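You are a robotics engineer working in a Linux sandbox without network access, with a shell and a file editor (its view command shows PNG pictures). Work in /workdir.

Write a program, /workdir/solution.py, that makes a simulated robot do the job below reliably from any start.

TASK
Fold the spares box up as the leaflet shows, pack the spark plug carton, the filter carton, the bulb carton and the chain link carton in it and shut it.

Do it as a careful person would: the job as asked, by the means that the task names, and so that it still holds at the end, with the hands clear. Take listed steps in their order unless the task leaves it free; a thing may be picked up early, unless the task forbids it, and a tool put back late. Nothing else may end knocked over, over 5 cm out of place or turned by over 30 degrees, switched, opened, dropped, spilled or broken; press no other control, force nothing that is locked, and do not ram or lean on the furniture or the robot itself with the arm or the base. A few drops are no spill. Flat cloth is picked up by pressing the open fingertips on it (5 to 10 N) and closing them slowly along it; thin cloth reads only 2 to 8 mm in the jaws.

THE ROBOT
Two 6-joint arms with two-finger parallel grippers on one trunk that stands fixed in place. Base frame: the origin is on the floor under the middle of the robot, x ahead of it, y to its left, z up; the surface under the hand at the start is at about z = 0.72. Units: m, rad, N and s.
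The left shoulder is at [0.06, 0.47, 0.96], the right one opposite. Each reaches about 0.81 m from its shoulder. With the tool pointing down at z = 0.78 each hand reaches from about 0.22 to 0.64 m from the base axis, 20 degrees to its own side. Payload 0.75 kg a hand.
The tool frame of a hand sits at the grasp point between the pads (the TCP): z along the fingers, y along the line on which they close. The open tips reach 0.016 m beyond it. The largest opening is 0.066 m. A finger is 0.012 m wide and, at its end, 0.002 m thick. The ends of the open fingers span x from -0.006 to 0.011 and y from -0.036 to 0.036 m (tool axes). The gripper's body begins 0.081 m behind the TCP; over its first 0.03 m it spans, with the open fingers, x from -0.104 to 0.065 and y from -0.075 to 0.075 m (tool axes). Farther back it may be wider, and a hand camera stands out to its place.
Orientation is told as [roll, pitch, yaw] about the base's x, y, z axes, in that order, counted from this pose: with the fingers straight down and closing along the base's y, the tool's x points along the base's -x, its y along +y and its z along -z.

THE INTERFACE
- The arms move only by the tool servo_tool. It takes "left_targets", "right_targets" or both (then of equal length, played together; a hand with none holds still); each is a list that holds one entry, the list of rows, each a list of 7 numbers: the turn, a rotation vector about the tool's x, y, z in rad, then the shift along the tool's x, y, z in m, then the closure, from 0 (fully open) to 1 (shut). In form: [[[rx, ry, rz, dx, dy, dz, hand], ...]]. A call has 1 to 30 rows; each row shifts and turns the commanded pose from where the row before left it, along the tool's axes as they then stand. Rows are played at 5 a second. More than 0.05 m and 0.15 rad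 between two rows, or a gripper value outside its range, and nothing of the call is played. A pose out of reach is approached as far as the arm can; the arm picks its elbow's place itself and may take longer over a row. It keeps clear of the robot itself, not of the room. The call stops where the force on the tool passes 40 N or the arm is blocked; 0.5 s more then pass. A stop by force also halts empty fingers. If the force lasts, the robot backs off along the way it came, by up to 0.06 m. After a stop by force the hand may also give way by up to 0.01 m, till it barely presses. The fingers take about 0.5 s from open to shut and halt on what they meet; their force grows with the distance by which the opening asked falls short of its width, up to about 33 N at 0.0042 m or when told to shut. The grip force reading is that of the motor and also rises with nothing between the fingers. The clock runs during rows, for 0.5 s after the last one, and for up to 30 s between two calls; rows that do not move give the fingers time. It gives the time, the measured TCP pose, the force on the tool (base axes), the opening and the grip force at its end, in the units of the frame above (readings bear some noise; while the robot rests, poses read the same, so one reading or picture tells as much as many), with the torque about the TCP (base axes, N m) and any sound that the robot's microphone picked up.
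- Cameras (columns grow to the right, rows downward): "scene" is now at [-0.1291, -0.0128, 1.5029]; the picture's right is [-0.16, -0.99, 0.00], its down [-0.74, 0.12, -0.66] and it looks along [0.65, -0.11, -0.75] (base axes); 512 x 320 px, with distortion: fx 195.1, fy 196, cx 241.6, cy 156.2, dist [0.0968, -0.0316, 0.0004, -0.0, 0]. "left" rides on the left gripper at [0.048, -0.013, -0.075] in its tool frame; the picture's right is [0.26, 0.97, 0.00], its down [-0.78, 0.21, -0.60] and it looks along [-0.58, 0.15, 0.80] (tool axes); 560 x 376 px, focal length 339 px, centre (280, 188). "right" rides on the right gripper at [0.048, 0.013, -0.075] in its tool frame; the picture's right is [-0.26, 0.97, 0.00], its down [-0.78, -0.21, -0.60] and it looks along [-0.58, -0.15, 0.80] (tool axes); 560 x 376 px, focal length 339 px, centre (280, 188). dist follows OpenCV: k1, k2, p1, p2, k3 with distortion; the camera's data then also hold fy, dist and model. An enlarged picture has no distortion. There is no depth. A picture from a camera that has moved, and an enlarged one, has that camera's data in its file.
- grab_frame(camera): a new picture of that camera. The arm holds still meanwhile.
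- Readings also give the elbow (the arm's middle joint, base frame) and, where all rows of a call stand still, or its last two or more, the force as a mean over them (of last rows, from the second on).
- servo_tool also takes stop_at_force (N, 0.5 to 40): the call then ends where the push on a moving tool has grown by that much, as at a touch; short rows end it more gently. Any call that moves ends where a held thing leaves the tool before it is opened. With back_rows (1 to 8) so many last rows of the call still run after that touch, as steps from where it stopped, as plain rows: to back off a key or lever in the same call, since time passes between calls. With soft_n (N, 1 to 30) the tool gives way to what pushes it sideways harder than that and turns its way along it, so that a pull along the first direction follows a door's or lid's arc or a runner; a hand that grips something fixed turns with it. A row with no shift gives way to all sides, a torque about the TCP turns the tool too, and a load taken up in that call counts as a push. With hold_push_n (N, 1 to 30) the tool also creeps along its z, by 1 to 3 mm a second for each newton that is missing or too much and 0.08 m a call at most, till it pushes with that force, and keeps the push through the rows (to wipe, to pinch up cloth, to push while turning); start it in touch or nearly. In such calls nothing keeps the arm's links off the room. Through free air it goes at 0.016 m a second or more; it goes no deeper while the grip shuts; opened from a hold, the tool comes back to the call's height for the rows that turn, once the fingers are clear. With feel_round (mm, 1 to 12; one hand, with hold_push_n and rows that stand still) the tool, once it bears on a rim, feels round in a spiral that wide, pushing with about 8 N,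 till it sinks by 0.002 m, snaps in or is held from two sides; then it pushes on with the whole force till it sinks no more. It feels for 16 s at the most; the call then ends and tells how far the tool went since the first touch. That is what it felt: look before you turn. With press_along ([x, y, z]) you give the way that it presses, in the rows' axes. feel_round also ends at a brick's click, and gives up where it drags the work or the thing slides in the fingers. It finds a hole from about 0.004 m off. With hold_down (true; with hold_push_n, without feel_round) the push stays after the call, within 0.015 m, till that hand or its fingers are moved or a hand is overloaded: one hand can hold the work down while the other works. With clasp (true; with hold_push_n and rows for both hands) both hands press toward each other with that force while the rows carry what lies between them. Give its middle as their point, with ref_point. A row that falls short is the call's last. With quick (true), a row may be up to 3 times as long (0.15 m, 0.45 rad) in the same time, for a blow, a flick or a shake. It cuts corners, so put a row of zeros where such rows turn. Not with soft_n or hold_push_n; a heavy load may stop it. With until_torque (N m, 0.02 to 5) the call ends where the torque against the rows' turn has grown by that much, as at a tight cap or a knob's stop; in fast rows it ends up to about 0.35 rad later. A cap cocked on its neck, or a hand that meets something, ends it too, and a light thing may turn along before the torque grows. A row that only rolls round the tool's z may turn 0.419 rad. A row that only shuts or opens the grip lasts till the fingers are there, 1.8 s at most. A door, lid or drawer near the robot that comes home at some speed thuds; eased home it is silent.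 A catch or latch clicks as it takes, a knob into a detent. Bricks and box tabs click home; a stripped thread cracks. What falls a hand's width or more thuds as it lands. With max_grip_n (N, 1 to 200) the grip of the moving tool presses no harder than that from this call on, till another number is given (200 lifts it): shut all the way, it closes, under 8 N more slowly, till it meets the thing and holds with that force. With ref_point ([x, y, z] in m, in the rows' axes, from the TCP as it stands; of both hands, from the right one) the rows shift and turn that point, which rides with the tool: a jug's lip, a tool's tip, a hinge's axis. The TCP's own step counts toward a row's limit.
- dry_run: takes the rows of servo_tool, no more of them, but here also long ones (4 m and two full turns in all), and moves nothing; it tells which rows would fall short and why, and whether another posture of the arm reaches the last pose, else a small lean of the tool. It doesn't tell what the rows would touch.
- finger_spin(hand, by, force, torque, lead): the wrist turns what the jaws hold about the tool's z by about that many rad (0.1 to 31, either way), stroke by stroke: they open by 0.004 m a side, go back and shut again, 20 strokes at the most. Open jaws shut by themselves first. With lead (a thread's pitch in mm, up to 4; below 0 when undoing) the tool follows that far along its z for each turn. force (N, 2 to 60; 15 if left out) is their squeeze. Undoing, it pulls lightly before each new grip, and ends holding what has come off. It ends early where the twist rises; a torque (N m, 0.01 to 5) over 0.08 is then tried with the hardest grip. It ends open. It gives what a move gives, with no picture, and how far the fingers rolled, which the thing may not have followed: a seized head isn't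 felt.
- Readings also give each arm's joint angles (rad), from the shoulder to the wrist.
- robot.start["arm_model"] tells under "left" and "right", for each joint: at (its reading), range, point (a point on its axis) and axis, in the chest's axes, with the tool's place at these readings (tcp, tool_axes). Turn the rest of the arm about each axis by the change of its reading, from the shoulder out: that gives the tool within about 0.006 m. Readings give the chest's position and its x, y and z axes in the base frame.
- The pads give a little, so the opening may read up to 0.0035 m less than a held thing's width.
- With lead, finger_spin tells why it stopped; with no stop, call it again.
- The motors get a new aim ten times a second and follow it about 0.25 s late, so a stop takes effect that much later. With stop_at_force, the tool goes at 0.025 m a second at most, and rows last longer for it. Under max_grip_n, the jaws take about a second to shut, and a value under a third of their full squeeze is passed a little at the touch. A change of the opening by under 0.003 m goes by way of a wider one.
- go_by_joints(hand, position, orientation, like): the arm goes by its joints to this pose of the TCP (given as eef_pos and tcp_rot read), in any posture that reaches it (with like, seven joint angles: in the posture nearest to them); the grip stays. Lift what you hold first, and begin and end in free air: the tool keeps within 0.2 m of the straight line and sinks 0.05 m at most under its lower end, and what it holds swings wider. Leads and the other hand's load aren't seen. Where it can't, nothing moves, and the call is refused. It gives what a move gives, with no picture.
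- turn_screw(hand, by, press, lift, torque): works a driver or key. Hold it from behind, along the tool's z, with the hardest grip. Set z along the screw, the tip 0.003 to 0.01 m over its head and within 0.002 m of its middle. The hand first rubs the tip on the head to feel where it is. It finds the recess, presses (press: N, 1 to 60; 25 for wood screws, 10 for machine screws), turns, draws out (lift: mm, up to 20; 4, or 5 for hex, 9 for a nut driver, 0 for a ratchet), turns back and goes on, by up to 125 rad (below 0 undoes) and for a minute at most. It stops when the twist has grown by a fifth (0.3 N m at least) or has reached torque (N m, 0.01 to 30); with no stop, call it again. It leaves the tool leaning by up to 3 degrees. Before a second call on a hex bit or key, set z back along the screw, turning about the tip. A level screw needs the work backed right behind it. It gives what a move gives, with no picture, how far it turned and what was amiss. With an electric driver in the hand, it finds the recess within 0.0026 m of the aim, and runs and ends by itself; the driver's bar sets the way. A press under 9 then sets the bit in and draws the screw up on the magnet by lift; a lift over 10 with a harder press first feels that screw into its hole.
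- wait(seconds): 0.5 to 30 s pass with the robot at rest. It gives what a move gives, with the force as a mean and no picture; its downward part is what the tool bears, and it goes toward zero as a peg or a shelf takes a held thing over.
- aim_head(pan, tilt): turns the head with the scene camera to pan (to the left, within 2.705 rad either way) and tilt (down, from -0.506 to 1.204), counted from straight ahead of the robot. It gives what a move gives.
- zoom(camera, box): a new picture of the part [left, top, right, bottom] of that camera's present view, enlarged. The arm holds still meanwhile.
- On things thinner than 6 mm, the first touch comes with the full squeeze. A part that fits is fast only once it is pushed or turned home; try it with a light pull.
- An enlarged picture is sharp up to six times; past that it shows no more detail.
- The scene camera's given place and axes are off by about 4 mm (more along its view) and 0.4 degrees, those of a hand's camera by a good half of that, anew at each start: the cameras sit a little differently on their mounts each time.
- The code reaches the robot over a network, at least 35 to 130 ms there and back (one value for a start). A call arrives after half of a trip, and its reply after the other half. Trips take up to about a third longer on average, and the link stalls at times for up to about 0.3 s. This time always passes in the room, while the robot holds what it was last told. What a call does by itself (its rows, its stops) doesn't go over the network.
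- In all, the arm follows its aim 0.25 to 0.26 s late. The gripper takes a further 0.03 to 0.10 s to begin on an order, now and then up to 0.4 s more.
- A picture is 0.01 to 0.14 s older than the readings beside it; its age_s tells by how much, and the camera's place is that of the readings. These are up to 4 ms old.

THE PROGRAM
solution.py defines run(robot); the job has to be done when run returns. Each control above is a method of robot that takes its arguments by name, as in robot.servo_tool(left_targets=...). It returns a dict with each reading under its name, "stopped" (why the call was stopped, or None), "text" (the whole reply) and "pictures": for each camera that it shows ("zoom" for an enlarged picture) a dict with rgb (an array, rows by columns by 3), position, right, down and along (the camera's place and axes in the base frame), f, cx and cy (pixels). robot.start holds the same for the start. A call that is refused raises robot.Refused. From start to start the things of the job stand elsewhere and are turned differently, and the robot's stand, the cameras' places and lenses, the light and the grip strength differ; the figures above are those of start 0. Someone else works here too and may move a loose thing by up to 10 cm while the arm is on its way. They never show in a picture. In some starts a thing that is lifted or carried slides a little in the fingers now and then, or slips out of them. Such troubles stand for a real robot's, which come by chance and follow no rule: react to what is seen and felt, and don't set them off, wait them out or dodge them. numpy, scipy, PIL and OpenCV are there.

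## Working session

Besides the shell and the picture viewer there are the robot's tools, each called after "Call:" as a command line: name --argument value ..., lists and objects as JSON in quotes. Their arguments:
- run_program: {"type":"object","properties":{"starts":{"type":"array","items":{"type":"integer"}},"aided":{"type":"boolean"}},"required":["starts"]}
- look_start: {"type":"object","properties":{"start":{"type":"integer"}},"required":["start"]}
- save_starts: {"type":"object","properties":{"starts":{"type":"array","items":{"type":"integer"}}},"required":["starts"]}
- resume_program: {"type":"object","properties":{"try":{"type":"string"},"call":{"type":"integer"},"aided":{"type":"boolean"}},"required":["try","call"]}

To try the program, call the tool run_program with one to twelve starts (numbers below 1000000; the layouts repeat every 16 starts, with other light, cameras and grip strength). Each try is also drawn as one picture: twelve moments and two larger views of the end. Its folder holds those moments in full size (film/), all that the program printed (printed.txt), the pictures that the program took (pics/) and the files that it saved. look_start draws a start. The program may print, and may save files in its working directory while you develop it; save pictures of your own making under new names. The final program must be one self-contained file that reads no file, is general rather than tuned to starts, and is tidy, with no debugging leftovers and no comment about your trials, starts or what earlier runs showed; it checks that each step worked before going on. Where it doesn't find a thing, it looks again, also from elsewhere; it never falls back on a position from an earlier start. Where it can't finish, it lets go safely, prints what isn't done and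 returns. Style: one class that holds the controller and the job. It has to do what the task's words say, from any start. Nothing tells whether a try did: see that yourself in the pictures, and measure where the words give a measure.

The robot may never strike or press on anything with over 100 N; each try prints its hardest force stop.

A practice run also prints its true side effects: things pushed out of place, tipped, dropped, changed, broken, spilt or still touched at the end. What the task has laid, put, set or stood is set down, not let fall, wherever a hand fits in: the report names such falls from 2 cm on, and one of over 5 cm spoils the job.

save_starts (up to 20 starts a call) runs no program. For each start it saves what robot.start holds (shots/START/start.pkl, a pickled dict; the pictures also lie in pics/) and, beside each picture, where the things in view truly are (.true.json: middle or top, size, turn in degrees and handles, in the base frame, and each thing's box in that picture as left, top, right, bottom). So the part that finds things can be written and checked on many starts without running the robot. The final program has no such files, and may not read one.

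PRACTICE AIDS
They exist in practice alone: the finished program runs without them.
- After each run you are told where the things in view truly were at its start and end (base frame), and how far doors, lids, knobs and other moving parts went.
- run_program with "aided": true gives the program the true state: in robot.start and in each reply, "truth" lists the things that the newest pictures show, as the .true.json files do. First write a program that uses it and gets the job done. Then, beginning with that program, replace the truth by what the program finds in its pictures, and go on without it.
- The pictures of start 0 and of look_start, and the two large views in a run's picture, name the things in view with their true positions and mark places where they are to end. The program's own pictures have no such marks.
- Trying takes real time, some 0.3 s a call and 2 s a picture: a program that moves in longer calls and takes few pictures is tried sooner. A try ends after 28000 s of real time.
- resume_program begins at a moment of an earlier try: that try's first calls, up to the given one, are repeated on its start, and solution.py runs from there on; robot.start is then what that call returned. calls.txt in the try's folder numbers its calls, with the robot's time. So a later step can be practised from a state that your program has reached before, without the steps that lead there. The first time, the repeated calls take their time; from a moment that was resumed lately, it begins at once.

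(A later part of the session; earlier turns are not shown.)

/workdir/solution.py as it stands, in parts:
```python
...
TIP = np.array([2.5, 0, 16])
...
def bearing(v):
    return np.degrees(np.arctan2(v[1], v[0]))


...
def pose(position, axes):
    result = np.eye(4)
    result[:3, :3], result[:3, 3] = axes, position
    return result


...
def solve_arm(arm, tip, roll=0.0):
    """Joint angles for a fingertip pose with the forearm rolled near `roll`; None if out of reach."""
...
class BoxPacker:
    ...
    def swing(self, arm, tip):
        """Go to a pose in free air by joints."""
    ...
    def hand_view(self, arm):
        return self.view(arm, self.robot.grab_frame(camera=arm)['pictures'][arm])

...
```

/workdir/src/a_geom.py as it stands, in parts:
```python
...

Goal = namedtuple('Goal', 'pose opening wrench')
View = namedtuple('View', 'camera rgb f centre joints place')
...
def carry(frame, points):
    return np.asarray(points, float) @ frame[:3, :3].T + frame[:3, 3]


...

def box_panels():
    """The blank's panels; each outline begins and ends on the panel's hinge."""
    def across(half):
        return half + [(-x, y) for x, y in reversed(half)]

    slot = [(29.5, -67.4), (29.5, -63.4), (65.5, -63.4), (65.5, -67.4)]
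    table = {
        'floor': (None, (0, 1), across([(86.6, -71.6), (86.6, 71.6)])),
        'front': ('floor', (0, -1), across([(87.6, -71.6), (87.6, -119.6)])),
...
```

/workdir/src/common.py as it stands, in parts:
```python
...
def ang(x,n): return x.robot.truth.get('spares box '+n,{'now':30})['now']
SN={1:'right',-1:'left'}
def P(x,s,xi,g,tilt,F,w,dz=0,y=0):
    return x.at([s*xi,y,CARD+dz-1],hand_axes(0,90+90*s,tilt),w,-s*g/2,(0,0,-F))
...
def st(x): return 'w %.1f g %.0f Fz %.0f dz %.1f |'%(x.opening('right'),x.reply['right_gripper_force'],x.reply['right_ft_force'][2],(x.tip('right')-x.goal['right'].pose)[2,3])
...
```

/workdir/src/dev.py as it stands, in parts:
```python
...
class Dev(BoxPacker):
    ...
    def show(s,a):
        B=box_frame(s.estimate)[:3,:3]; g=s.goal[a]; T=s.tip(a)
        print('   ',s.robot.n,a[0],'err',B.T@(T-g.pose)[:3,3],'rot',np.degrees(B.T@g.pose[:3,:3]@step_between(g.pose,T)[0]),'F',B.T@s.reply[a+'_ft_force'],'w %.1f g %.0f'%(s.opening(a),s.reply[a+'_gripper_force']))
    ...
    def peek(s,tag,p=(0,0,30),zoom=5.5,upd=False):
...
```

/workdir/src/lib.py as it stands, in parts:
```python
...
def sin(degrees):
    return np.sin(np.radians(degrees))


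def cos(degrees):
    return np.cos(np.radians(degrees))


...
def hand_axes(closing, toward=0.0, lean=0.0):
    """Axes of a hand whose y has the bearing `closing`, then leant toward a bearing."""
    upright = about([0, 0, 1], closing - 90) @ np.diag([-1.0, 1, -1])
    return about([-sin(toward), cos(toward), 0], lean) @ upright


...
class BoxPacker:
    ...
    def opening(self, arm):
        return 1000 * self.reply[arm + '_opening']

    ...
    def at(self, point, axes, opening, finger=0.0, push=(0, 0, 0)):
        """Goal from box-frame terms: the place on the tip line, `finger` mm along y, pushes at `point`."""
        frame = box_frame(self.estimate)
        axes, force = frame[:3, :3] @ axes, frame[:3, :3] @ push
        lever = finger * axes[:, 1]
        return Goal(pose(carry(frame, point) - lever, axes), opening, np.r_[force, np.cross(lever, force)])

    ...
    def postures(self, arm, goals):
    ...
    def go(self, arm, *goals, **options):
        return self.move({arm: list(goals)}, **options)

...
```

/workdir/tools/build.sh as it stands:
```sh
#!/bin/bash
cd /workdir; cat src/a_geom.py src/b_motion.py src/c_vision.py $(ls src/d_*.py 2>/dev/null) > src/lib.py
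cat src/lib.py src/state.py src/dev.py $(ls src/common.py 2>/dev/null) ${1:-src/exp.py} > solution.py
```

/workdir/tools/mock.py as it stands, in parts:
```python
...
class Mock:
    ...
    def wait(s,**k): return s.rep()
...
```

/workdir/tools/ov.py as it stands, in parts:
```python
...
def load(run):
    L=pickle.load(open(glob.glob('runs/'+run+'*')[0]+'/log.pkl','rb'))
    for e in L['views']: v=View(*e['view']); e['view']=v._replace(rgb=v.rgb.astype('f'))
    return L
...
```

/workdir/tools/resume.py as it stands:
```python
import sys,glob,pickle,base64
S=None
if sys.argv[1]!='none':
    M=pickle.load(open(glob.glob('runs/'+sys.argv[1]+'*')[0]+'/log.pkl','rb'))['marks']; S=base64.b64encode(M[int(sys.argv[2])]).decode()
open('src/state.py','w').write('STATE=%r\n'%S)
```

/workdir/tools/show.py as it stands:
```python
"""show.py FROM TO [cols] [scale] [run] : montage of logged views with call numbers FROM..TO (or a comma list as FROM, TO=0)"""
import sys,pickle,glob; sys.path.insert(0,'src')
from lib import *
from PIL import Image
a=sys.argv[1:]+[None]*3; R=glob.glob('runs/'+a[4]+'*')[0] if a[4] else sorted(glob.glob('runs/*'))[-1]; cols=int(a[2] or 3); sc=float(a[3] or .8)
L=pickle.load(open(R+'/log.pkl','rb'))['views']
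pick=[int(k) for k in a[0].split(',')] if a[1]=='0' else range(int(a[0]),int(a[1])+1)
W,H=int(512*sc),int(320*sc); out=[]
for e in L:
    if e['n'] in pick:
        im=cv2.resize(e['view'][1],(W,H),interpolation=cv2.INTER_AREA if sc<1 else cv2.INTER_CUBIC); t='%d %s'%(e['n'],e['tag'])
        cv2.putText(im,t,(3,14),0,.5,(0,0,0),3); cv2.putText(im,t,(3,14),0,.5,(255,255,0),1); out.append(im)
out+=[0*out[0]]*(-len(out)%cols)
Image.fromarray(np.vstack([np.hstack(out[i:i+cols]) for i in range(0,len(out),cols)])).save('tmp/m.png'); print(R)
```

Call:
run_program --starts '[8]' --aided true

```text
start 8: the program ran to its end; ended at 86 s after 44 calls; force stops 0; side effects: none; picture: runs/023_start8/film.png
truly, at the start (base frame, m): spares box middle [0.368, -0.262, 0.721], turned 147.0 degrees; spark plug carton middle [0.537, 0.105, 0.731], turned 174.0 degrees; spares box inside top [0.367, -0.263, 0.723], turned 147.0 degrees; filter carton middle [0.611, 0.165, 0.731], turned -70.0 degrees; bulb carton middle [0.465, 0.058, 0.73], turned -25.0 degrees; chain link carton middle [0.577, 0.236, 0.729], turned 66.0 degrees; spares box front wall middle [0.42, -0.182, 0.721], turned to -0.0 degrees (shut 90.0, open 0.0); spares box right side middle [0.275, -0.201, 0.721], turned to 0.0 degrees (shut 90.0, open 0.0); spares box wall top middle [0.435, -0.159, 0.721], turned to -0.0 degrees (shut 90.0, open 0.0); spares box right front ear middle [0.329, -0.12, 0.721], turned to -0.0 degrees (shut 90.0, open 0.0); spares box inner wall middle [0.45, -0.137, 0.721], turned to 0.0 degrees (shut 90.0, open 0.0); spares box back wall middle [0.315, -0.342, 0.721], turned to -0.0 degrees (shut 90.0, open 0.0); spares box right back ear middle [0.223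, -0.281, 0.721], turned to 0.0 degrees (shut 90.0, open 0.0); spares box left side middle [0.46, -0.323, 0.721], turned to 0.0 degrees (shut 90.0, open 0.0); spares box left front ear middle [0.514, -0.241, 0.721], turned to -0.0 degrees (shut 90.0, open 0.0); spares box left back ear middle [0.407, -0.402, 0.721], turned to 0.0 degrees (shut 90.0, open 0.0)
truly, at the end (base frame, m): spares box middle [0.367, -0.257, 0.722], turned 146.0 degrees; spark plug carton middle [0.537, 0.105, 0.731], turned 174.0 degrees; spares box inside top [0.366, -0.258, 0.723], turned 146.0 degrees; filter carton middle [0.611, 0.165, 0.731], turned -70.0 degrees; bulb carton middle [0.465, 0.058, 0.73], turned -25.0 degrees; chain link carton middle [0.577, 0.236, 0.729], turned 66.0 degrees; spares box right back ear middle [0.222, -0.274, 0.722], turned to 0.8 degrees (shut 90.0, open 0.0); spares box right side middle [0.275, -0.195, 0.722], turned to 0.3 degrees (shut 90.0, open 0.0); spares box back wall middle [0.313, -0.336, 0.722], turned to 0.0 degrees (shut 90.0, open 0.0); spares box lid middle [0.262, -0.411, 0.722], turned to -0.0 degrees (shut 90.0, open 0.0); spares box right front ear middle [0.33, -0.114, 0.722], turned to 1.1 degrees (shut 90.0, open 0.0); spares box front wall middle [0.42, -0.178, 0.722], turned to 0.2 degrees (shut 90.0, open 0.0); spares box left back ear middle [0.403, -0.397, 0.731], turned to 1.0 degrees (shut 90.0, open 0.0); spares box lid flap middle [0.214, -0.482, 0.721], turned to 0.0 degrees (shut 90.0, open 0.0); spares box wall top middle [0.436, -0.155, 0.722], turned to 0.0 degrees (shut 90.0, open 0.0); spares box left side middle [0.457, -0.318, 0.731], turned to 22.6 degrees (shut 90.0, open 0.0)
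truly, parts that move: spares box front wall turns from 90 (shut) to 0 (open) degrees: -0 at the start, -0 to 0.2 on the way, 0.2 at the end; spares box right side turns from 90 (shut) to 0 (open) degrees: 0 at the start, 0 to 0.3 on the way, 0.3 at the end; spares box wall top turns from 90 (shut) to 0 (open) degrees: -0 at the start, -0 to -0 on the way, 0 at the end; spares box right front ear turns from 90 (shut) to 0 (open) degrees: -0 at the start, -0 to 1.1 on the way, 1.1 at the end; spares box inner wall turns from 90 (shut) to 0 (open) degrees: 0 at the start, 0 to 0 on the way, 0 at the end; spares box back wall turns from 90 (shut) to 0 (open) degrees: -0 at the start, -0.1 to -0 on the way, 0 at the end; spares box right back ear turns from 90 (shut) to 0 (open) degrees: 0 at the start, 0 to 1 on the way, 0.8 at the end; spares box left side turns from 90 (shut) to 0 (open) degrees: 0 at the start, -0.6 to 51.7 on the way, 22.6 at the end
place [ 363.7 -262.1  146.5] [0.14, 0.35, 0.28, 0.17, 0.17, 0.29]
# 15 start moved [0. 0. 0.] tilt 0 
# 20 w 41.2 g 32 Fz 22 dz -0.9 |w 41.3 g 32 Fz 3 dz -2.1 | moved [ 1.9 -1.1 -1. ] tilt 0 lbe=-1 ls=19 rbe=1
# 22 up w 41.1 g 32 Fz 16 dz -2.0 | moved [-1.9 -2.5 -2. ] tilt 0 lbe=-3 ls=52 rbe=1
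# 24 released moved [ 1.7 -2.5  0. ] tilt 0 lbe=1 ls=23 rbe=1
# 29 w 47.1 g 0 Fz 2 dz 73.1 |w 34.1 g 0 Fz 1 dz 70.2 | moved [0. 0. 0.] tilt 0 lbe=1 ls=23 rbe=1 rfe=1
# 35 w 47.1 g 0 Fz 1 dz 87.4 |w 34.1 g 0 Fz -1 dz 83.6 | moved [0. 0. 0.] tilt 0 lbe=1 ls=23 rbe=1 rfe=1
# 41 w 46.9 g 0 Fz 1 dz 99.0 |w 33.9 g 0 Fz -3 dz 95.7 | moved [0. 0. 0.] tilt 0 lbe=1 rbe=1 rfe=1
# 44 later moved [0. 0. 0.] tilt 0 lbe=1 rbe=1 rfe=1
```

```bash
cd /workdir
cat > src/exp.py <<'E'
def roll(x,s,a1,hold=0):
    R=lambda a: hand_axes(0,90+90*s,a-90); c=np.array([s*86.6,0,1.4]); Q=lambda a,r: c+[s*r*cos(a),0,r*sin(a)]; t=ang(x,SN[s]+' side')
    if not x.reply['text']: t=23
    a0=max(t,42); x.loud=False
    x.go('right',x.at(Q(t,62)+[0,0,45],R(a0),30),x.at(Q(t,58),R(a0),30),x.at(Q(t,40),R(a0),24),speed=100)
    x.go('right',x.at(Q(a0-5,24),R(a0),12),x.at(Q(a0,20),R(a0),0),speed=50,rest=3); x.peek('grip'+st(x))
    x.go('right',*[x.at(Q(a,20),R(a),0,0,(0,0,-5)) for a in np.linspace(a0,a1,6)],speed=60,rest=1)
    if hold: x.robot.wait(seconds=hold)
    x.peek('roll %d '%a1+st(x)); x.show('right')
    a2=max(a1*.6,45)
    x.go('right',*[x.at(Q(a,20),R(a),0) for a in np.linspace(a1,a2+12,3)],x.at(Q(a2,26),R(a2),30),x.at(Q(a2,45),R(a2),50),x.at(Q(a2,70)+[0,0,30],R(a2),50),speed=80); x.peek('released',upd=True)
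def experiment(x):
    s=-1; y=86; x.robot.wait(seconds=20); x.peek('held')
    x.go('right',P(x,s,89,60,53,0,60,2,y),P(x,s,85,66,50,0,66,30,y),P(x,s,85,66,0,0,66,70,y),speed=80); x.peek('released',upd=True)
    for a,h in ((75,0),(90,0),(90,15),(115,0),(138,0)): roll(x,s,a,h)
    x.robot.wait(seconds=25); x.peek('later')
E
python3 tools/resume.py 023 22; tools/build.sh; python3 tools/mock.py 8
```

```text
t 55.900000000000006 []
left [-0.25, -0.22, 1.98, 0.0, 1.41, -0.24] [-0.25, -0.22, 1.98, 0.0, 1.41, -0.24]
right [0.05, 0.25, 1.01, -1.71, 0.51, -1.01] [0.85, 1.08, 2.4, 0.52, 1.79, 1.39]
```

Call:
resume_program --try "023_start8" --call 22 --aided true

```text
start 8: the program ran to its end; ended at 155 s after 42 calls; force stops 0; side effects: none; picture: runs/024_start8/film.png
truly, at the start (base frame, m): spares box middle [0.368, -0.262, 0.721], turned 147.0 degrees; spark plug carton middle [0.537, 0.105, 0.731], turned 174.0 degrees; spares box inside top [0.367, -0.263, 0.723], turned 147.0 degrees; filter carton middle [0.611, 0.165, 0.731], turned -70.0 degrees; bulb carton middle [0.465, 0.058, 0.73], turned -25.0 degrees; chain link carton middle [0.577, 0.236, 0.729], turned 66.0 degrees; spares box front wall middle [0.42, -0.182, 0.721], turned to -0.0 degrees (shut 90.0, open 0.0); spares box right side middle [0.275, -0.201, 0.721], turned to 0.0 degrees (shut 90.0, open 0.0); spares box wall top middle [0.435, -0.159, 0.721], turned to -0.0 degrees (shut 90.0, open 0.0); spares box right front ear middle [0.329, -0.12, 0.721], turned to -0.0 degrees (shut 90.0, open 0.0); spares box inner wall middle [0.45, -0.137, 0.721], turned to 0.0 degrees (shut 90.0, open 0.0); spares box back wall middle [0.315, -0.342, 0.721], turned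 to -0.0 degrees (shut 90.0, open 0.0); spares box right back ear middle [0.223, -0.281, 0.721], turned to 0.0 degrees (shut 90.0, open 0.0); spares box left side middle [0.46, -0.323, 0.721], turned to 0.0 degrees (shut 90.0, open 0.0); spares box left front ear middle [0.514, -0.241, 0.721], turned to -0.0 degrees (shut 90.0, open 0.0); spares box left back ear middle [0.407, -0.402, 0.721], turned to 0.0 degrees (shut 90.0, open 0.0)
truly, at the end (base frame, m): spares box middle [0.36, -0.226, 0.721], turned 146.0 degrees; spark plug carton middle [0.537, 0.105, 0.731], turned 174.0 degrees; spares box inside top [0.359, -0.227, 0.723], turned 146.0 degrees; filter carton middle [0.611, 0.165, 0.731], turned -70.0 degrees; bulb carton middle [0.465, 0.058, 0.73], turned -25.0 degrees; chain link carton middle [0.577, 0.236, 0.729], turned 66.0 degrees; spares box left side middle [0.437, -0.278, 0.745], turned to 72.8 degrees (shut 90.0, open 0.0); spares box left back ear middle [0.385, -0.357, 0.744], turned to -0.9 degrees (shut 90.0, open 0.0); spares box left front ear middle [0.492, -0.197, 0.744], turned to -1.0 degrees (shut 90.0, open 0.0); spares box back wall middle [0.306, -0.306, 0.721], turned to 0.0 degrees (shut 90.0, open 0.0); spares box front wall middle [0.413, -0.146, 0.722], turned to 0.1 degrees (shut 90.0, open 0.0); spares box wall top middle [0.428, -0.124, 0.722], turned to 0.1 degrees (shut 90.0, open 0.0); spares box inner wall middle [0.443, -0.101, 0.722], turned to 0.0 degrees (shut 90.0, open 0.0); spares box left lid wing middle [0.338, -0.439, 0.722], turned to 0.3 degrees (shut 90.0, open 0.0); spares box lid middle [0.256, -0.381, 0.722], turned to 0.0 degrees (shut 90.0, open 0.0); spares box right side middle [0.268, -0.164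, 0.722], turned to 0.2 degrees (shut 90.0, open 0.0)
truly, parts that move: spares box front wall turns from 90 (shut) to 0 (open) degrees: -0 at the start, -0 to 0.1 on the way, 0.1 at the end; spares box right side turns from 90 (shut) to 0 (open) degrees: 0 at the start, 0 to 0.3 on the way, 0.2 at the end; spares box wall top turns from 90 (shut) to 0 (open) degrees: -0 at the start, -0 to 0.1 on the way, 0.1 at the end; spares box right front ear turns from 90 (shut) to 0 (open) degrees: -0 at the start, -0 to 0.8 on the way, 0.8 at the end; spares box inner wall turns from 90 (shut) to 0 (open) degrees: 0 at the start, 0 to 0 on the way, 0 at the end; spares box back wall turns from 90 (shut) to 0 (open) degrees: -0 at the start, -0.2 to 0.1 on the way, 0 at the end; spares box right back ear turns from 90 (shut) to 0 (open) degrees: 0 at the start, 0 to 1 on the way, 0.7 at the end; spares box left side turns from 90 (shut) to 0 (open) degrees: 0 at the start, -0.6 to 139.1 on the way, 72.8 at the end
# 24 held moved [-1.9 -2.5 -2. ] tilt 0 lbe=-3 ls=52 rbe=1
# 26 released moved [ 1.1 -1.6  0. ] tilt 0 lbe=1 ls=28 rbe=1
# 29 gripw 2.0 g 33 Fz 3 dz 7.1 | moved [ 3.3 -1.3 -1. ] tilt 0 lbe=1 ls=40
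# 31 roll 75 w 3.2 g 33 Fz 12 dz 9.6 | moved [ 3.3 -1.3 -1. ] tilt 0 lbe=1 ls=65
    31 r err [-6.5  1.2  9.6] rot [-0.6 -0.  -0.7] F [-2.8  0.7 12.5] w 3.2 g 33
# 33 released moved [11.9 -1.5  0. ] tilt 0 lbe=1 ls=33
# 36 gripw 2.0 g 34 Fz 2 dz 6.7 | moved [ 3.9 -2.2  0. ] tilt 0 lbe=1 ls=41
# 38 roll 90 w 2.9 g 33 Fz 16 dz 10.5 | moved [ 2.8 -4.1  0. ] tilt 0 lbe=1 ls=83
    38 r err [-2.5 -0.8 10.5] rot [-0.6 -0.   0. ] F [-0.2  3.3 15.9] w 2.9 g 33
# 40 released moved [10.3 -2.6  1. ] tilt 0 lbe=1 ls=41
# 43 gripw 2.0 g 32 Fz 4 dz 7.3 | moved [ 4.7 -1.7 -1. ] tilt 0 lbe=1 ls=41
# 46 roll 90 w 2.9 g 33 Fz 19 dz 11.7 | moved [ 2.8 -4.2 -1. ] tilt 0 lbe=1 ls=86
    46 r err [-1.9 -2.3 11.7] rot [-0.8  0.2 -0.2] F [ 0.4  1.9 18.6] w 2.9 g 33
# 48 released moved [ 5.8 -3.3  0. ] tilt 0 lbe=1 ls=49
# 51 gripw 2.0 g 33 Fz 4 dz 9.2 | moved [ 1.1 -1.7 -1. ] tilt 0 lbe=1 ls=48
# 53 roll 115 w 1.8 g 33 Fz 26 dz 11.3 | moved [-3.9 -8.6 -1. ] tilt 0 lbe=1 ls=116
    53 r err [ 2.2 -7.9 11.3] rot [-1.3  0.8  0.5] F [ 6.2  4.8 26.1] w 1.8 g 33
# 55 released moved [-0.6 -6.4  0. ] tilt 0 lbe=1 ls=59
# 58 gripw 2.1 g 33 Fz 16 dz 11.3 | moved [0. 0. 0.] tilt 0 lbe=1 ls=56
# 60 roll 138 w 1.8 g 33 Fz 22 dz 8.7 | moved [ -6.4 -10.2  -2. ] tilt 0 lbe=-4 lfe=-4 ls=139 rbe=1 rfe=1
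    60 r err [ 5.3 -8.5  8.7] rot [-1.1  0.6  0.9] F [ 7.3  6.2 21.6] w 1.8 g 33
# 62 released moved [-3.9 -8.6 -1. ] tilt 0 lbe=-1 lfe=-1 ls=73
# 64 later moved [0. 0. 0.] tilt 0 lbe=-1 lfe=-1 ls=73
```

```bash
cd /workdir
head -c 1500 tmp/dry.txt; echo; head -c 600 runs/024_start8/calls.txt; echo; cut -c1-100 runs/024_start8/calls.txt | tail -3; ls -la --time-style=full-iso runs/024_start8 | head; ls -la --time-style=full-iso solution.py; grep -h -i "row" runs/019*/printed.txt | head -5 | cut -c1-600
```

```text
(-100, 0, 0, 725, None)
(-100, 0, 0, 760, None)
(-100, 0, 0, 800, None)
(-100, 0, 0, 830, None)
(-100, 45, 0, 725, None)
(-100, 45, 0, 760, None)
(-100, 45, 0, 800, None)
(-100, 45, 0, 830, None)
(-100, 90, 0, 725, None)
(-100, 90, 0, 760, None)
(-100, 90, 0, 800, None)
(-100, 90, 0, 830, None)
(-100, 135, 0, 725, None)
(-100, 135, 0, 760, None)
(-100, 135, 0, 800, None)
(-100, 135, 0, 830, None)
(-100, -45, 0, 725, None)
(-100, -45, 0, 760, None)
(-100, -45, 0, 800, None)
(-100, -45, 0, 830, None)
(-100, -90, 0, 725, None)
(-100, -90, 0, 760, None)
(-100, -90, 0, 800, None)
(-100, -90, 0, 830, None)
(-100, 0, 25, 725, None)
(-100, 0, 25, 760, None)
(-100, 0, 25, 800, None)
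(-100, 0, 25, 830, None)
(-100, 90, 25, 725, None)
(-100, 90, 25, 760, None)
(-100, 90, 25, 800, None)
(-100, 90, 25, 830, None)
(-100, 0, -25, 725, None)
(-100, 0, -25, 760, None)
(-100, 0, -25, 800, None)
(-100, 0, -25, 830, None)
(-280, 0, 0, 725, None)
(-280, 0, 0, 760, None)
(-280, 0, 0, 800, None)
(-280, 0, 0, 830, None)
(-280, 0, 25, 725, None)
(-280, 0, 25, 760, None)
(-280, 0, 25, 800, None)
(-280, 0, 25, 830, None)
(-280, 0, -25, 725, None)
(-280, 0, -25, 760, None)
(-280, 0, -25, 800, None)
(-280, 0, -25, 830, None)
1 1.8 s go_by_joints
2 3.9 s go_by_joints
3 4.0 s zoom
4 5.7 s zoom
5 8.2 s servo_tool
6 8.3 s grab_frame
7 10.9 s servo_tool
8 11.0 s grab_frame
9 13.5 s servo_tool
10 13.6 s grab_frame
11 16.0 s servo_tool
12 16.1 s grab_frame
13 18.7 s servo_tool
14 18.8 s grab_frame
15 20.3 s zoom
16 24.3 s servo_tool
17 26.7 s servo_tool
18 28.4 s servo_tool
19 30.4 s servo_tool
20 30.5 s zoom
21 32.6 s servo_tool
22 32.7 s zoom
23 53.4 s wait
24 53.5 s zoom
25 56.8 s servo_tool
26 56.9 s zoom
27 60.5 s servo_tool
28 62.3 s servo_tool
29 62.4 s zoom
30 65.4 s servo_tool
31 65.6 s zoom
32 68.8 s servo_tool
62 129.5 s zoom
63 155.1 s wait
64 155.2 s zoom
total 10576
drwxr-xr-x  4 agent agent    4096 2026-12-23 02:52:42.543301266 +0000 .
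drwxr-xr-x 26 agent agent    4096 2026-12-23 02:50:10.371308100 +0000 ..
-rw-r--r--  1 agent agent    1197 1970-01-01 00:00:00.000000000 +0000 calls.txt
drwxr-xr-x  2 agent agent    4096 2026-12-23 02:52:42.535301267 +0000 film
-rw-r--r--  1 agent agent 1666738 1970-01-01 00:00:00.000000000 +0000 film.png
-rw-r--r--  1 agent agent 9092937 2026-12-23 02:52:34.583301624 +0000 log.pkl
drwxr-xr-x  2 agent agent    4096 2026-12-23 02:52:34.564871503 +0000 pics
-rw-r--r--  1 agent agent    1680 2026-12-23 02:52:34.571301624 +0000 printed.txt
-rw-r--r--  1 agent agent   41423 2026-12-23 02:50:10.379892227 +0000 solution.py
-rw-r--r-- 1 agent agent 41423 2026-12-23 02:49:43.755740742 +0000 solution.py
```

```bash
cd /workdir; cat > src/exp.py <<'E'
def experiment(x):
    import time
    x.loud=False
    x.swing('left',pose([330,400,1000],hand_axes(90)))
    for p,cl,tw,ln in (((300,-330,800),90,-20,35),((280,-450,790),50,-45,45)):
        x.swing('right',pose(p,hand_axes(cl,tw,ln))); x.hand_view('right')
    x.swing('right',pose([380,-250,860],hand_axes(90))); T=x.sent['right']; out=[]; rng=np.random.default_rng(0)
    t0=x.reply['t']; time.sleep(10); x.go('right',x.goal['right']); print('slept',x.reply['t']-t0)
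    x.swing('right',pose([380,-250,860],hand_axes(90)))
    while len(out)<420:
        y=rng.uniform(-480,0); z=rng.choice([722,722,745,770,rng.uniform(770,900)]); R=hand_axes(rng.uniform(-30,290),rng.uniform(0,360),rng.choice([0,15,30,40,50,55]))
        xs=np.arange(400,130,-10.)+rng.uniform(0,10); Q=[solve_arm('right',pose([a,y,z],R)) for a in xs]
        ok=[k for k,q in enumerate(Q) if q is not None and abs(q[4])>.3]
        if len(ok)<10 or ok[9]-ok[0]!=9 or Q[ok[0]][4]<0: continue
        xs=xs[ok[0]:]; c=np.array([xs[0],y,z])-R@TIP; m=np.array([380,-250,900.]); cl=bearing(R[:,1]); cl=(cl+50)%360-50; U=hand_axes(cl)
        rows=[np.r_[0,0,0,(m-T[:3,3])@T[:3,:3]/1000],np.r_[0,0,-np.radians(cl-90),0,0,0],np.r_[0,0,0,(c+[0,0,60]-m)@U/1000],np.r_[Rotation.from_matrix(U.T@R).as_rotvec(),0,0,0],np.r_[0,0,0,np.array([0,0,-.06])@R]]+[np.r_[0,0,0,np.array([-.01,0,0])@R]]*min(25,len(xs)-1)
        try: t=x.robot.dry_run(right_targets=[[list(map(float,r))+[.5] for r in rows]])['text']
        except x.robot.Refused as e: t='REF '+str(e)
        out.append((xs[0],y,z,R,t))
    pickle.dump(out,open('dry.pkl','wb'))
    for o in out[:4]: print(o[4][:700])
E
python3 tools/resume.py none; tools/build.sh; sed -i 's/time.sleep(10)/time.sleep(10 if x.reply["text"] else 0)/' solution.py; python3 tools/mock.py 6
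```

```text
t 0.7 []
left [-0.74, -0.24, 1.49, 0.0, 1.4, -0.74] [-0.25, 0.27, 1.98, 0.0, 1.4, -0.25]
right [-0.26, 0.25, 1.43, -0.0, 1.01, 0.05] [0.76, 0.47, 2.14, 0.38, 1.37, 0.76]
```

Call:
run_program --starts '[6]' --aided true

```text
start 6: the program ran to its end; ended at 42 s after 428 calls; force stops 0; side effects: none; picture: runs/025_start6/film.png
truly, at the start (base frame, m): spares box middle [0.265, -0.197, 0.721], turned 127.0 degrees; spark plug carton middle [0.312, 0.063, 0.731], turned -61.0 degrees; spares box inside top [0.264, -0.198, 0.723], turned 127.0 degrees; filter carton middle [0.419, 0.124, 0.731], turned 42.0 degrees; bulb carton middle [0.505, 0.262, 0.73], turned -142.0 degrees; chain link carton middle [0.425, 0.223, 0.729], turned -63.0 degrees; spares box wall top middle [0.364, -0.124, 0.721], turned to -0.0 degrees (shut 90.0, open 0.0); spares box front wall middle [0.342, -0.14, 0.721], turned to -0.0 degrees (shut 90.0, open 0.0); spares box inner wall middle [0.386, -0.108, 0.721], turned to 0.0 degrees (shut 90.0, open 0.0); spares box left front ear middle [0.41, -0.228, 0.721], turned to -0.0 degrees (shut 90.0, open 0.0); spares box left side middle [0.332, -0.286, 0.721], turned to 0.0 degrees (shut 90.0, open 0.0); spares box right front ear middle [0.278, -0.051, 0.721], turned to -0.0 degrees (shut 90.0, open 0.0); box leaflet middle [0.613, 0.09, 0.853], turned -138.0 degrees; spares box right side middle [0.199, -0.109, 0.721], turned to 0.0 degrees (shut 90.0, open 0.0); spares box back wall middle [0.189, -0.255, 0.721], turned to -0.0 degrees (shut 90.0, open 0.0); spares box left back ear middle [0.255, -0.343, 0.721], turned to 0.0 degrees (shut 90.0, open 0.0)
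truly, at the end (base frame, m): spares box middle [0.265, -0.197, 0.721], turned 127.0 degrees; spark plug carton middle [0.312, 0.063, 0.731], turned -61.0 degrees; spares box inside top [0.264, -0.198, 0.723], turned 127.0 degrees; filter carton middle [0.419, 0.124, 0.731], turned 42.0 degrees; bulb carton middle [0.505, 0.262, 0.73], turned -142.0 degrees; chain link carton middle [0.425, 0.223, 0.729], turned -63.0 degrees; spares box left front ear middle [0.41, -0.228, 0.721], turned to -0.0 degrees (shut 90.0, open 0.0); spares box left side middle [0.332, -0.286, 0.721], turned to 0.0 degrees (shut 90.0, open 0.0); spares box front wall middle [0.342, -0.14, 0.721], turned to -0.0 degrees (shut 90.0, open 0.0); spares box wall top middle [0.364, -0.124, 0.721], turned to -0.0 degrees (shut 90.0, open 0.0); spares box inner wall middle [0.386, -0.108, 0.721], turned to 0.0 degrees (shut 90.0, open 0.0); spares box left back ear middle [0.255, -0.343, 0.721], turned to 0.0 degrees (shut 90.0, open 0.0); spares box back wall middle [0.189, -0.255, 0.721], turned to -0.0 degrees (shut 90.0, open 0.0); spares box right front ear middle [0.278, -0.051, 0.721], turned to -0.0 degrees (shut 90.0, open 0.0); spares box right side middle [0.199, -0.109, 0.721], turned to 0.0 degrees (shut 90.0, open 0.0); box leaflet middle [0.613, 0.09, 0.853], turned -138.0 degrees
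truly, parts that move: spares box wall top turns from 90 (shut) to 0 (open) degrees: -0 at the start, -0 to -0 on the way, -0 at the end; spares box front wall turns from 90 (shut) to 0 (open) degrees: -0 at the start, -0 to -0 on the way, -0 at the end; spares box inner wall turns from 90 (shut) to 0 (open) degrees: 0 at the start, 0 to 0 on the way, 0 at the end; spares box left front ear turns from 90 (shut) to 0 (open) degrees: -0 at the start, -0 to -0 on the way, -0 at the end; spares box left side turns from 90 (shut) to 0 (open) degrees: 0 at the start, 0 to 0 on the way, 0 at the end; spares box right front ear turns from 90 (shut) to 0 (open) degrees: -0 at the start, -0 to -0 on the way, -0 at the end; spares box right side turns from 90 (shut) to 0 (open) degrees: 0 at the start, 0 to 0 on the way, 0 at the end; spares box back wall turns from 90 (shut) to 0 (open) degrees: -0 at the start, -0 to -0 on the way, -0 at the end
slept 10.7
right hand would fall short: row 21, 22, 23, 24, 25, 26, 27, 28, 29, 30 (row 21: the arm would meet the robot's body; short by 0.009 m and 0.0 rad; no clear posture reaches the last pose from here)
right hand would fall short: row 4, 5, 6, 7, 8, 9, 10, 11, 12, 13, 14, 15, 16, 17, 18, 19, 20, 21, 22, 23, 24, 25, 26, 27, 28, 29, 30 (row 4: joint 6 at its end (1 is at the shoulder); short by 0.002 m and 0.157 rad; no clear posture reaches the last pose from here)
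right hand would fall short: row 25, 26, 27, 28, 29, 30 (row 25: the arm would meet the robot's body; short by 0.005 m and 0.0 rad; no clear posture reaches the last pose from here)
right hand would fall short: row 21, 22, 23, 24, 25, 26, 27, 28, 29, 30 (row 21: the arm would meet the robot's body; short by 0.008 m and 0.0 rad; no clear posture reaches the last pose from here)
```

```bash
cd /workdir; python3 tools/show.py 1 10 2 1; cat > tools/keep.py <<'E'
import sys,pickle,re,collections; sys.path.insert(0,'src')
from lib import *
D=pickle.load(open('runs/025_start6/dry.pkl','rb')); out=[]; why=collections.Counter()
for x0,y,z,R,t in D:
    m=re.search(r'\(row (\d+): (.*?); short by ([\d.]+) m',t)
    why[m.group(2) if m else t[:40]]+=1
    if m and 'body' in m.group(2) and int(m.group(1))>5: out.append((x0-10*(int(m.group(1))-5)+1000*float(m.group(3)),y,z,R))
    elif m and 'body' in m.group(2): why['early']+=1
if __name__=='__main__':
    print(why,len(out)); X=np.array([o[:3] for o in out]); L=np.array([np.degrees(np.arccos(-o[3][2,2])) for o in out]); bx=np.array([-o[3][0,2] for o in out])
    for lo,hi in ((-1,-.5),(-.5,-.15),(-.15,.15),(.15,1)):
        for y in range(-480,0,80):
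            k=(bx>lo)&(bx<=hi)&(X[:,1]>y)&(X[:,1]<y+80)&(X[:,2]<780)
            print((lo,hi),y,np.sort(X[k,0]).round().astype(int))
E
python3 tools/keep.py
```

```text
runs/025_start6
Counter({"the arm would meet the robot's body": 339, 'joint 6 at its end (1 is at the shoulder)': 43, 'every row is in reach': 32, 'joint 5 at its end (1 is at the shoulder)': 6, 'early': 2}) 337
(-1, -0.5) -480 [303]
(-1, -0.5) -400 []
(-1, -0.5) -320 []
(-1, -0.5) -240 [335]
(-1, -0.5) -160 [346 355 363]
(-1, -0.5) -80 [306 310 330 380]
(-0.5, -0.15) -480 [256 261 266 271 274 284 289 305 329 340]
(-0.5, -0.15) -400 [252 256 271 274 295]
(-0.5, -0.15) -320 [229 270 272 302 308 321]
(-0.5, -0.15) -240 [264 280 287 311 340 342]
(-0.5, -0.15) -160 [253 257 272 275 303 339]
(-0.5, -0.15) -80 [245 256 280 286 323]
(-0.15, 0.15) -480 [226 230 236 237 240 241 242 243 243 243 246 246 247 247 248 250 255 256
 257 269]
(-0.15, 0.15) -400 [231 231 238 240 242 243 244 249 250 253 254 254 256 257 261 263 264 298]
(-0.15, 0.15) -320 [203 208 215 217 218 218 225 227 227 231 234 235 236 239 239 240 244 248
 251 252 252 254 255 257 266 286 294]
(-0.15, 0.15) -240 [209 231 234 234 237 240 241 244 253 254 258 262 285 285 286]
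(-0.15, 0.15) -160 [212 222 233 239 239 241 251 258 263 279]
(-0.15, 0.15) -80 [208 223 224 230 230 232 239 240 241 249 250 255 256 256 266 280 285 287]
(0.15, 1) -480 [172 180 181 182 191 192 196 200 201 202 203 208 209 210 215 217 218 220
 220 221 225 227 231 234 236]
(0.15, 1) -400 [185 187 189 192 193 199 200 201 203 205 205 206 207 208 210 212 215 216
 219 226 233 233]
(0.15, 1) -320 [178 179 179 187 189 190 193 195 196 196 204 205 205 206 208 209 224 229
 230 231 231 242]
(0.15, 1) -240 [167 184 190 190 194 196 198 200 201 204 205 205 206 207 207 212 213 213
 222 223 223 226 232 233 233 244]
(0.15, 1) -160 [159 175 185 189 190 194 199 199 203 206 206 207 207 218 220 221 233]
(0.15, 1) -80 [183 189 191 195 198 199 199 200 202 204 205 205 210 210 215 217 221]
```

View /workdir/tmp/m.png

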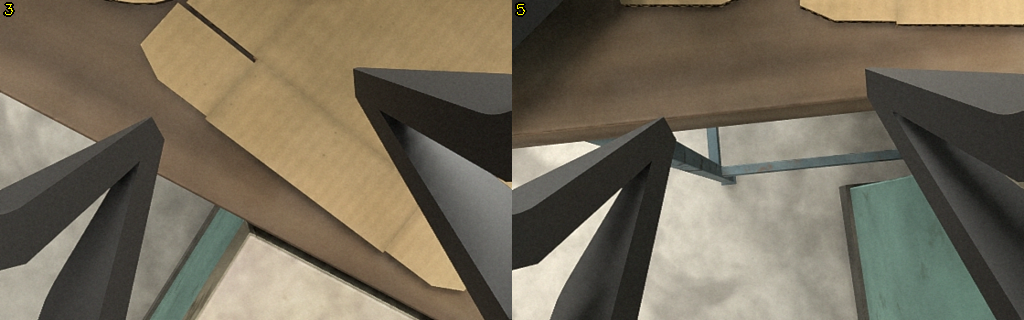

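View /workdir/runs/025_start6/film.png

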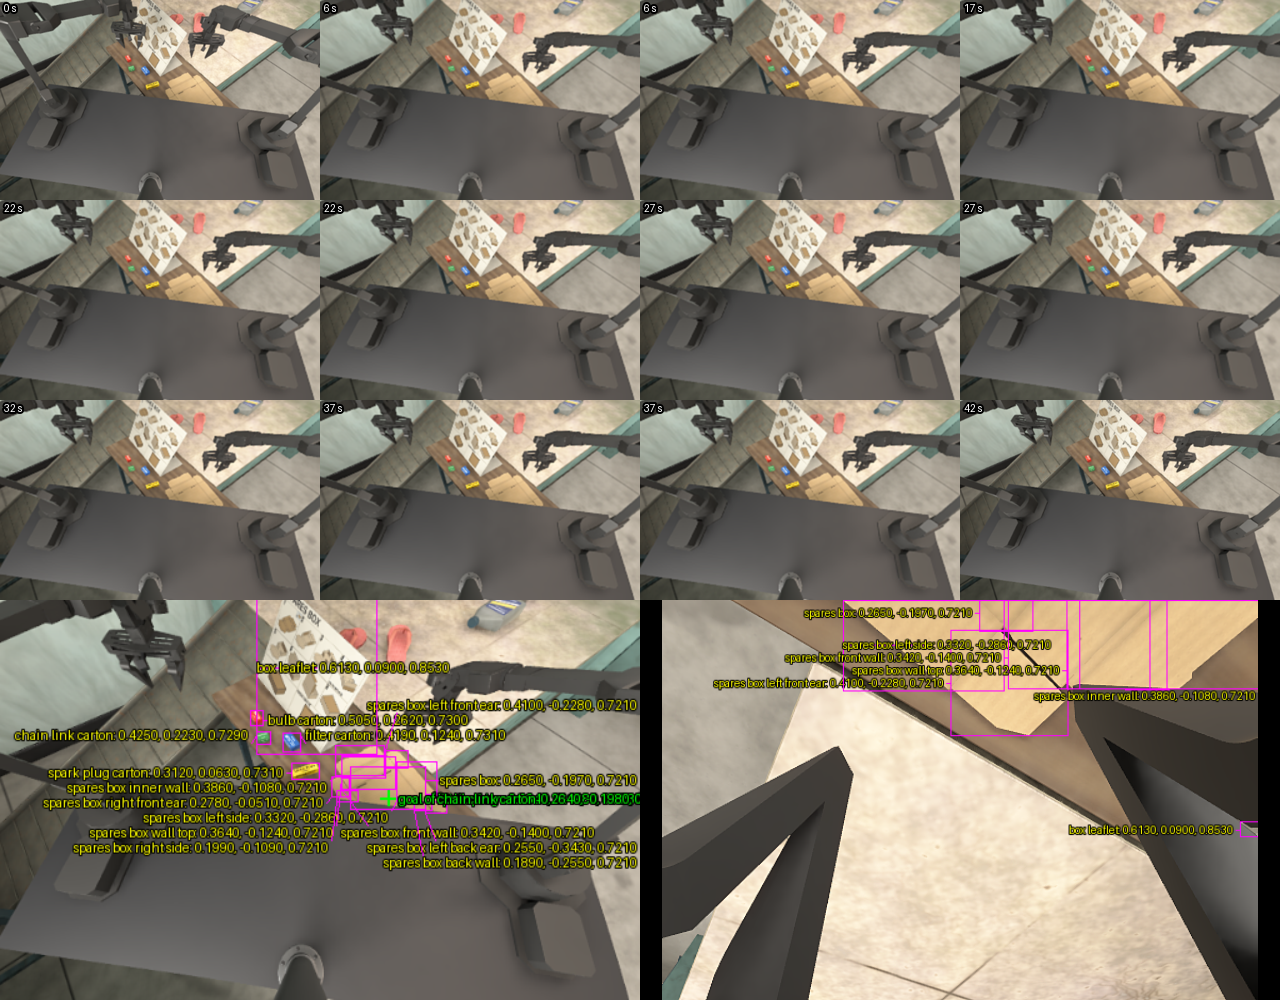

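```bash
cd /workdir; cat > tools/keepfit.py <<'E'
import sys; sys.path.insert(0,'tools')
from keep import *
from scipy.optimize import least_squares
np.set_printoptions(precision=0,suppress=True,linewidth=200)
X=np.array([o[:3] for o in out]); R=np.array([o[3] for o in out])
def balls(p):
    B=p[2:].reshape(-1,4).copy(); M=B[:3]*[1,-1,1,1]
    a,b=B[-2:]; f0,f1=B[0],B[1]
    return np.vstack([B,M,np.linspace(a,b,6),np.linspace(f0,f1,5),np.linspace(f0,f1,5)*[1,-1,1,1],np.linspace(B[2],M[2],6)])
def lim(p):
    B=balls(p); P=np.einsum('nij,kj->nki',R,B[:,:3]); z=P[...,2]+X[:,2:]; dz=np.maximum(0,np.maximum(p[0]-z,z-p[1])); r=B[:,3]
    h=np.where(dz<.95*r,np.sqrt(np.maximum(r*r-dz*dz,1e-3)),.312*r-3*(dz-.95*r))
    return (180+h-P[...,0]).max(1)
p0=np.r_[810,833, 0,17,-5,12, 0,28,-70,35, 0,62,-105,32, 48,13,-100,32, -85,0,-130,42, -45,0,-130,40, 0,0,-130,45, 0,0,-215,45]
s=least_squares(lambda p:np.r_[lim(p)-X[:,0],.08*(p-p0)],p0,loss='soft_l1',f_scale=3); e=lim(s.x)-X[:,0]
print(s.x[:2],'\n',s.x[2:].reshape(-1,4)); print(np.percentile(e,[0,1,5,25,50,75,95,99,100]))
for k in np.argsort(e)[:12]: print(X[k],round(e[k]),(100*R[k][:,2]),(100*R[k][:,0]))
E
python3 tools/keepfit.py
```

```text
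[783. 838.] 
 [[   2.   13.   60.   -1.]
 [  -2.   41.  -92.   35.]
 [  13.   -2.  -49.    5.]
 [ -88.   19.   24.  -26.]
 [   4.   15. -178.   34.]
 [ -91.   12. -134.   23.]
 [  51.   11. -100.    9.]
 [ -17.   -0. -210.   18.]]
[-90. -58.  -6.  -2.   0.   2.   6.  17.  52.]
[ 281. -478.  837.] -90 [ 25. -43. -87.] [ 90. -21.  37.]
[ 233. -464.  892.] -71 [ 41.  29. -87.] [ 30. -94. -17.]
[ 260. -437.  865.] -67 [ 50.  -5. -87.] [  7. 100.  -2.]
[ 228. -398.  881.] -65 [ 39.  31. -87.] [ 73. -68.   8.]
[ 243. -477.  864.] -45 [ 29.  71. -64.] [ 13. -70. -71.]
[ 214. -347.  862.] -42 [ 36.  53. -77.] [-83. -20. -52.]
[ 242. -431.  804.] -41 [   0.    0. -100.] [ 99. -13.   0.]
[ 234. -441.  745.] -16 [-21.  15. -97.] [ 83. -49. -26.]
[ 210. -449.  868.] -14 [  4. -26. -97.] [ 13. -96.  26.]
[ 261. -334.  722.] -13 [-15. -21. -97.] [ 96. -25.  -9.]
[ 198. -444.  889.] -9 [   0.    0. -100.] [ -1. 100.   0.]
[199. -61. 745.] -9 [-71.  42. -57.] [ 24. -62. -75.]
```

```bash
cd /workdir; cat > tools/keepfit.py <<'E'
import sys; sys.path.insert(0,'tools')
from keep import *
from scipy.optimize import least_squares
np.set_printoptions(precision=0,suppress=True,linewidth=200)
X=np.array([o[:3] for o in out]); R=np.array([o[3] for o in out])
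def frustum(a,b,n=5):
    # a,b: (z, x0, x1, half y)
    P=[]
    for z,x0,x1,h in np.linspace(a,b,n):
        P+=[(x,s*h,z) for x in np.linspace(x0,x1,4) for s in (1,-1)]+[(x,y,z) for x in (x0,x1) for y in np.linspace(-h,h,6)[1:-1]]
    return np.array(P)
def cloud(p):
    f=p[4:]
    return np.vstack([frustum((0,-5,5,18),(-53,f[0],f[1],f[2])),frustum((-53,f[0],f[1],f[2]),(-89,f[3],f[4],f[5])),
      frustum((f[6],f[8],f[9],f[10]),(f[7],f[8],f[9],f[10]),3),frustum((f[11],f[13],-30,f[15]),(f[12],f[14],-30,f[15])),
      frustum((f[16],20,f[18],f[19]),(f[17],20,f[18],f[19]),3),frustum((-119,f[20],f[21],f[22]),(f[23],f[24],f[25],f[26]),7)])
def lim(p):
    P=np.einsum('nij,kj->nki',R,cloud(p)); z=P[...,2]+X[:,2:]; dz=np.maximum(0,np.maximum(p[0]-z,z-p[1])); r=p[3]
    h=np.where(dz<.95*r,np.sqrt(np.maximum(r*r-dz*dz,1e-3)),.312*r-4*(dz-.95*r))
    return (p[2]+h-P[...,0]).max(1)
p0=np.r_[800,833,180,20, -24,16,40,-30,25,43, -89,-119,-24,18,75, -111,-156,-114,-100,25, -85,-120,65,30, -25,25,30,-230,-25,25,30].astype(float)
use=(X[:,1]>-330)|(X[:,2]<730)
s=least_squares(lambda p:np.r_[(lim(p)-X[:,0])[use],.15*(p-p0)],p0,loss='cauchy',f_scale=4); e=lim(s.x)-X[:,0]
print(s.x,'\n',p0); print(np.percentile(e[use],[0,1,5,25,50,75,95,99,100]),np.percentile((lim(p0)-X[:,0])[use],[0,1,5,25,50,75,95,99,100]))
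for k in np.argsort(e)[:14]: print(X[k],round(e[k]),(100*R[k][:,2]),(100*R[k][:,0]))
E
python3 tools/keepfit.py
```

```text
[ 781.  831.  173.   15.  -18.   14.   51.  -22.   21.   52.  -94. -112.  -17.    8.   67. -122. -142. -104. -103.   17.  -97. -103.   50.   12.  -25.   17.   25. -224.  -13.   17.   21.] 
 [ 800.  833.  180.   20.  -24.   16.   40.  -30.   25.   43.  -89. -119.  -24.   18.   75. -111. -156. -114. -100.   25.  -85. -120.   65.   30.  -25.   25.   30. -230.  -25.   25.   30.]
[-59.  -8.  -4.  -1.  -0.   1.   6.  22.  44.] [-25.  -7.   4.  16.  23.  31.  52.  83. 102.]
[ 190. -440.  898.] -203 [   0.    0. -100.] [ 48. -88.   0.]
[ 233. -464.  892.] -190 [ 41.  29. -87.] [ 30. -94. -17.]
[ 198. -444.  889.] -176 [   0.    0. -100.] [ -1. 100.   0.]
[ 184. -392.  885.] -150 [-62.  54. -57.] [ 27. -54. -80.]
[ 228. -398.  881.] -140 [ 39.  31. -87.] [ 73. -68.   8.]
[ 260. -437.  865.] -108 [ 50.  -5. -87.] [  7. 100.  -2.]
[ 210. -449.  868.] -97 [  4. -26. -97.] [ 13. -96.  26.]
[ 243. -477.  864.] -86 [ 29.  71. -64.] [ 13. -70. -71.]
[ 281. -478.  837.] -86 [ 25. -43. -87.] [ 90. -21.  37.]
[ 214. -347.  862.] -67 [ 36.  53. -77.] [-83. -20. -52.]
[ 166. -392.  872.] -67 [ 16.  21. -97.] [-46. -85. -26.]
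[ 212. -425.  857.] -61 [   0.    0. -100.] [-48.  88.   0.]
[ 186. -260.  867.] -59 [  7.  64. -77.] [-0. 77. 64.]
[ 242. -431.  804.] -38 [   0.    0. -100.] [ 99. -13.   0.]
```

```bash
cd /workdir
python3 - <<'E'
s=open('src/a_geom.py').read()
s=s.replace('''def box_panels():''','''def hand_points():
    """Points on the hand's surface, from between the fingertips, and how each moves with the opening."""
    def taper(first, last, count):
        return [(x, y, z) for z, x0, x1, y0, y1 in np.linspace(first, last, count)
                for x in np.linspace(x0, x1, 2 + int((x1 - x0) / 30)) for y in np.linspace(y0, y1, 2 + int((y1 - y0) / 30))]

    finger = np.array(taper((0, -5, 5, 0, 2), (-53, -24, 16, 0, 24), 5) + taper((-68, -29, 24, 0, 26), (-89, -26, 22, 0, 26), 2))
    body = (taper((-89, -24, 18, -75, 75), (-119, -24, 18, -75, 75), 3) + taper((-88, 20, 62, -25, 25), (-115, 20, 62, -25, 25), 2)
            + taper((-113, -114, -30, -25, 25), (-152, -110, -30, -25, 25), 3)
            + taper((-135, -30, 25, -32, 32), (-230, -24, 25, -30, 30), 5))
    points = np.vstack([finger, finger * [1, -1, 1], body])
    return points, np.outer(np.repeat([0.5, -0.5, 0], [len(finger), len(finger), len(body)]), [0, 1, 0])


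HAND_POINTS, HAND_SPREAD = hand_points()


def hand_cloud(goal):
    return carry(goal.pose, HAND_POINTS + goal.opening * HAND_SPREAD)


def block_gap(points, low, high):
    """Distance of points from a block; below zero inside it."""
    beyond = np.maximum(low - points, points - high)
    return np.linalg.norm(np.maximum(beyond, 0), axis=-1) + np.minimum(beyond.max(-1), 0)


def body_gap(points):
    """Least distance of points from the robot's plate and shoulders."""
    folded = np.stack([points[..., 0], np.abs(points[..., 1]), points[..., 2]], -1)
    return np.min([block_gap(folded, low, high).min(-1) for low, high in BODY], 0)


def box_panels():''')
s=s.replace('''Goal = namedtuple''','''BODY = np.array([[(-300, -1, 785), (165, 600, 833)], [(-100, 390, 800), (140, 550, 1010)]])

Goal = namedtuple''')
open('src/a_geom.py','w').write(s)
E
tools/build.sh; python3 - <<'E'
import sys; sys.path.insert(0,'/workdir/tools')
from keep import *
np.set_printoptions(precision=0,suppress=True,linewidth=200)
for w in (33,66):
    g=np.array([body_gap(hand_cloud(Goal(pose(o[:3],o[3]),w,0))) for o in out]); print(len(HAND_POINTS),np.percentile(g,[0,1,5,25,50,75,95,99,100]))
for k in np.argsort(-g)[:8]: print(np.array(out[k][:3]),g[k].round(),100*out[k][3][:,2],100*out[k][3][:,0])
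E
```

```text
249 [-43. -19.  -0.   9.  12.  18.  28.  33.  34.]
249 [-43. -19.  -0.   9.  12.  14.  18.  20.  21.]
[ 159. -129.  722.] 21.0 [-82.   6. -57.] [-57. -28.  78.]
[ 167. -161.  745.] 21.0 [-81.  10. -57.] [-58. -12.  80.]
[ 200. -229.  745.] 20.0 [-82.  -3. -57.] [-25. -88.  40.]
[ 175. -158.  722.] 20.0 [-75. -14. -64.] [-53. -44.  72.]
[202. -42. 745.] 20.0 [-77.  -4. -64.] [ 21. -96. -19.]
[ 179. -297.  722.] 20.0 [-71.  28. -64.] [-66. -60.  46.]
[ 190. -199.  722.] 19.0 [-69. -43. -57.] [-23. -63.  75.]
[ 190. -256.  770.] 19.0 [-53. -36. -77.] [-81.  -5.  59.]
```

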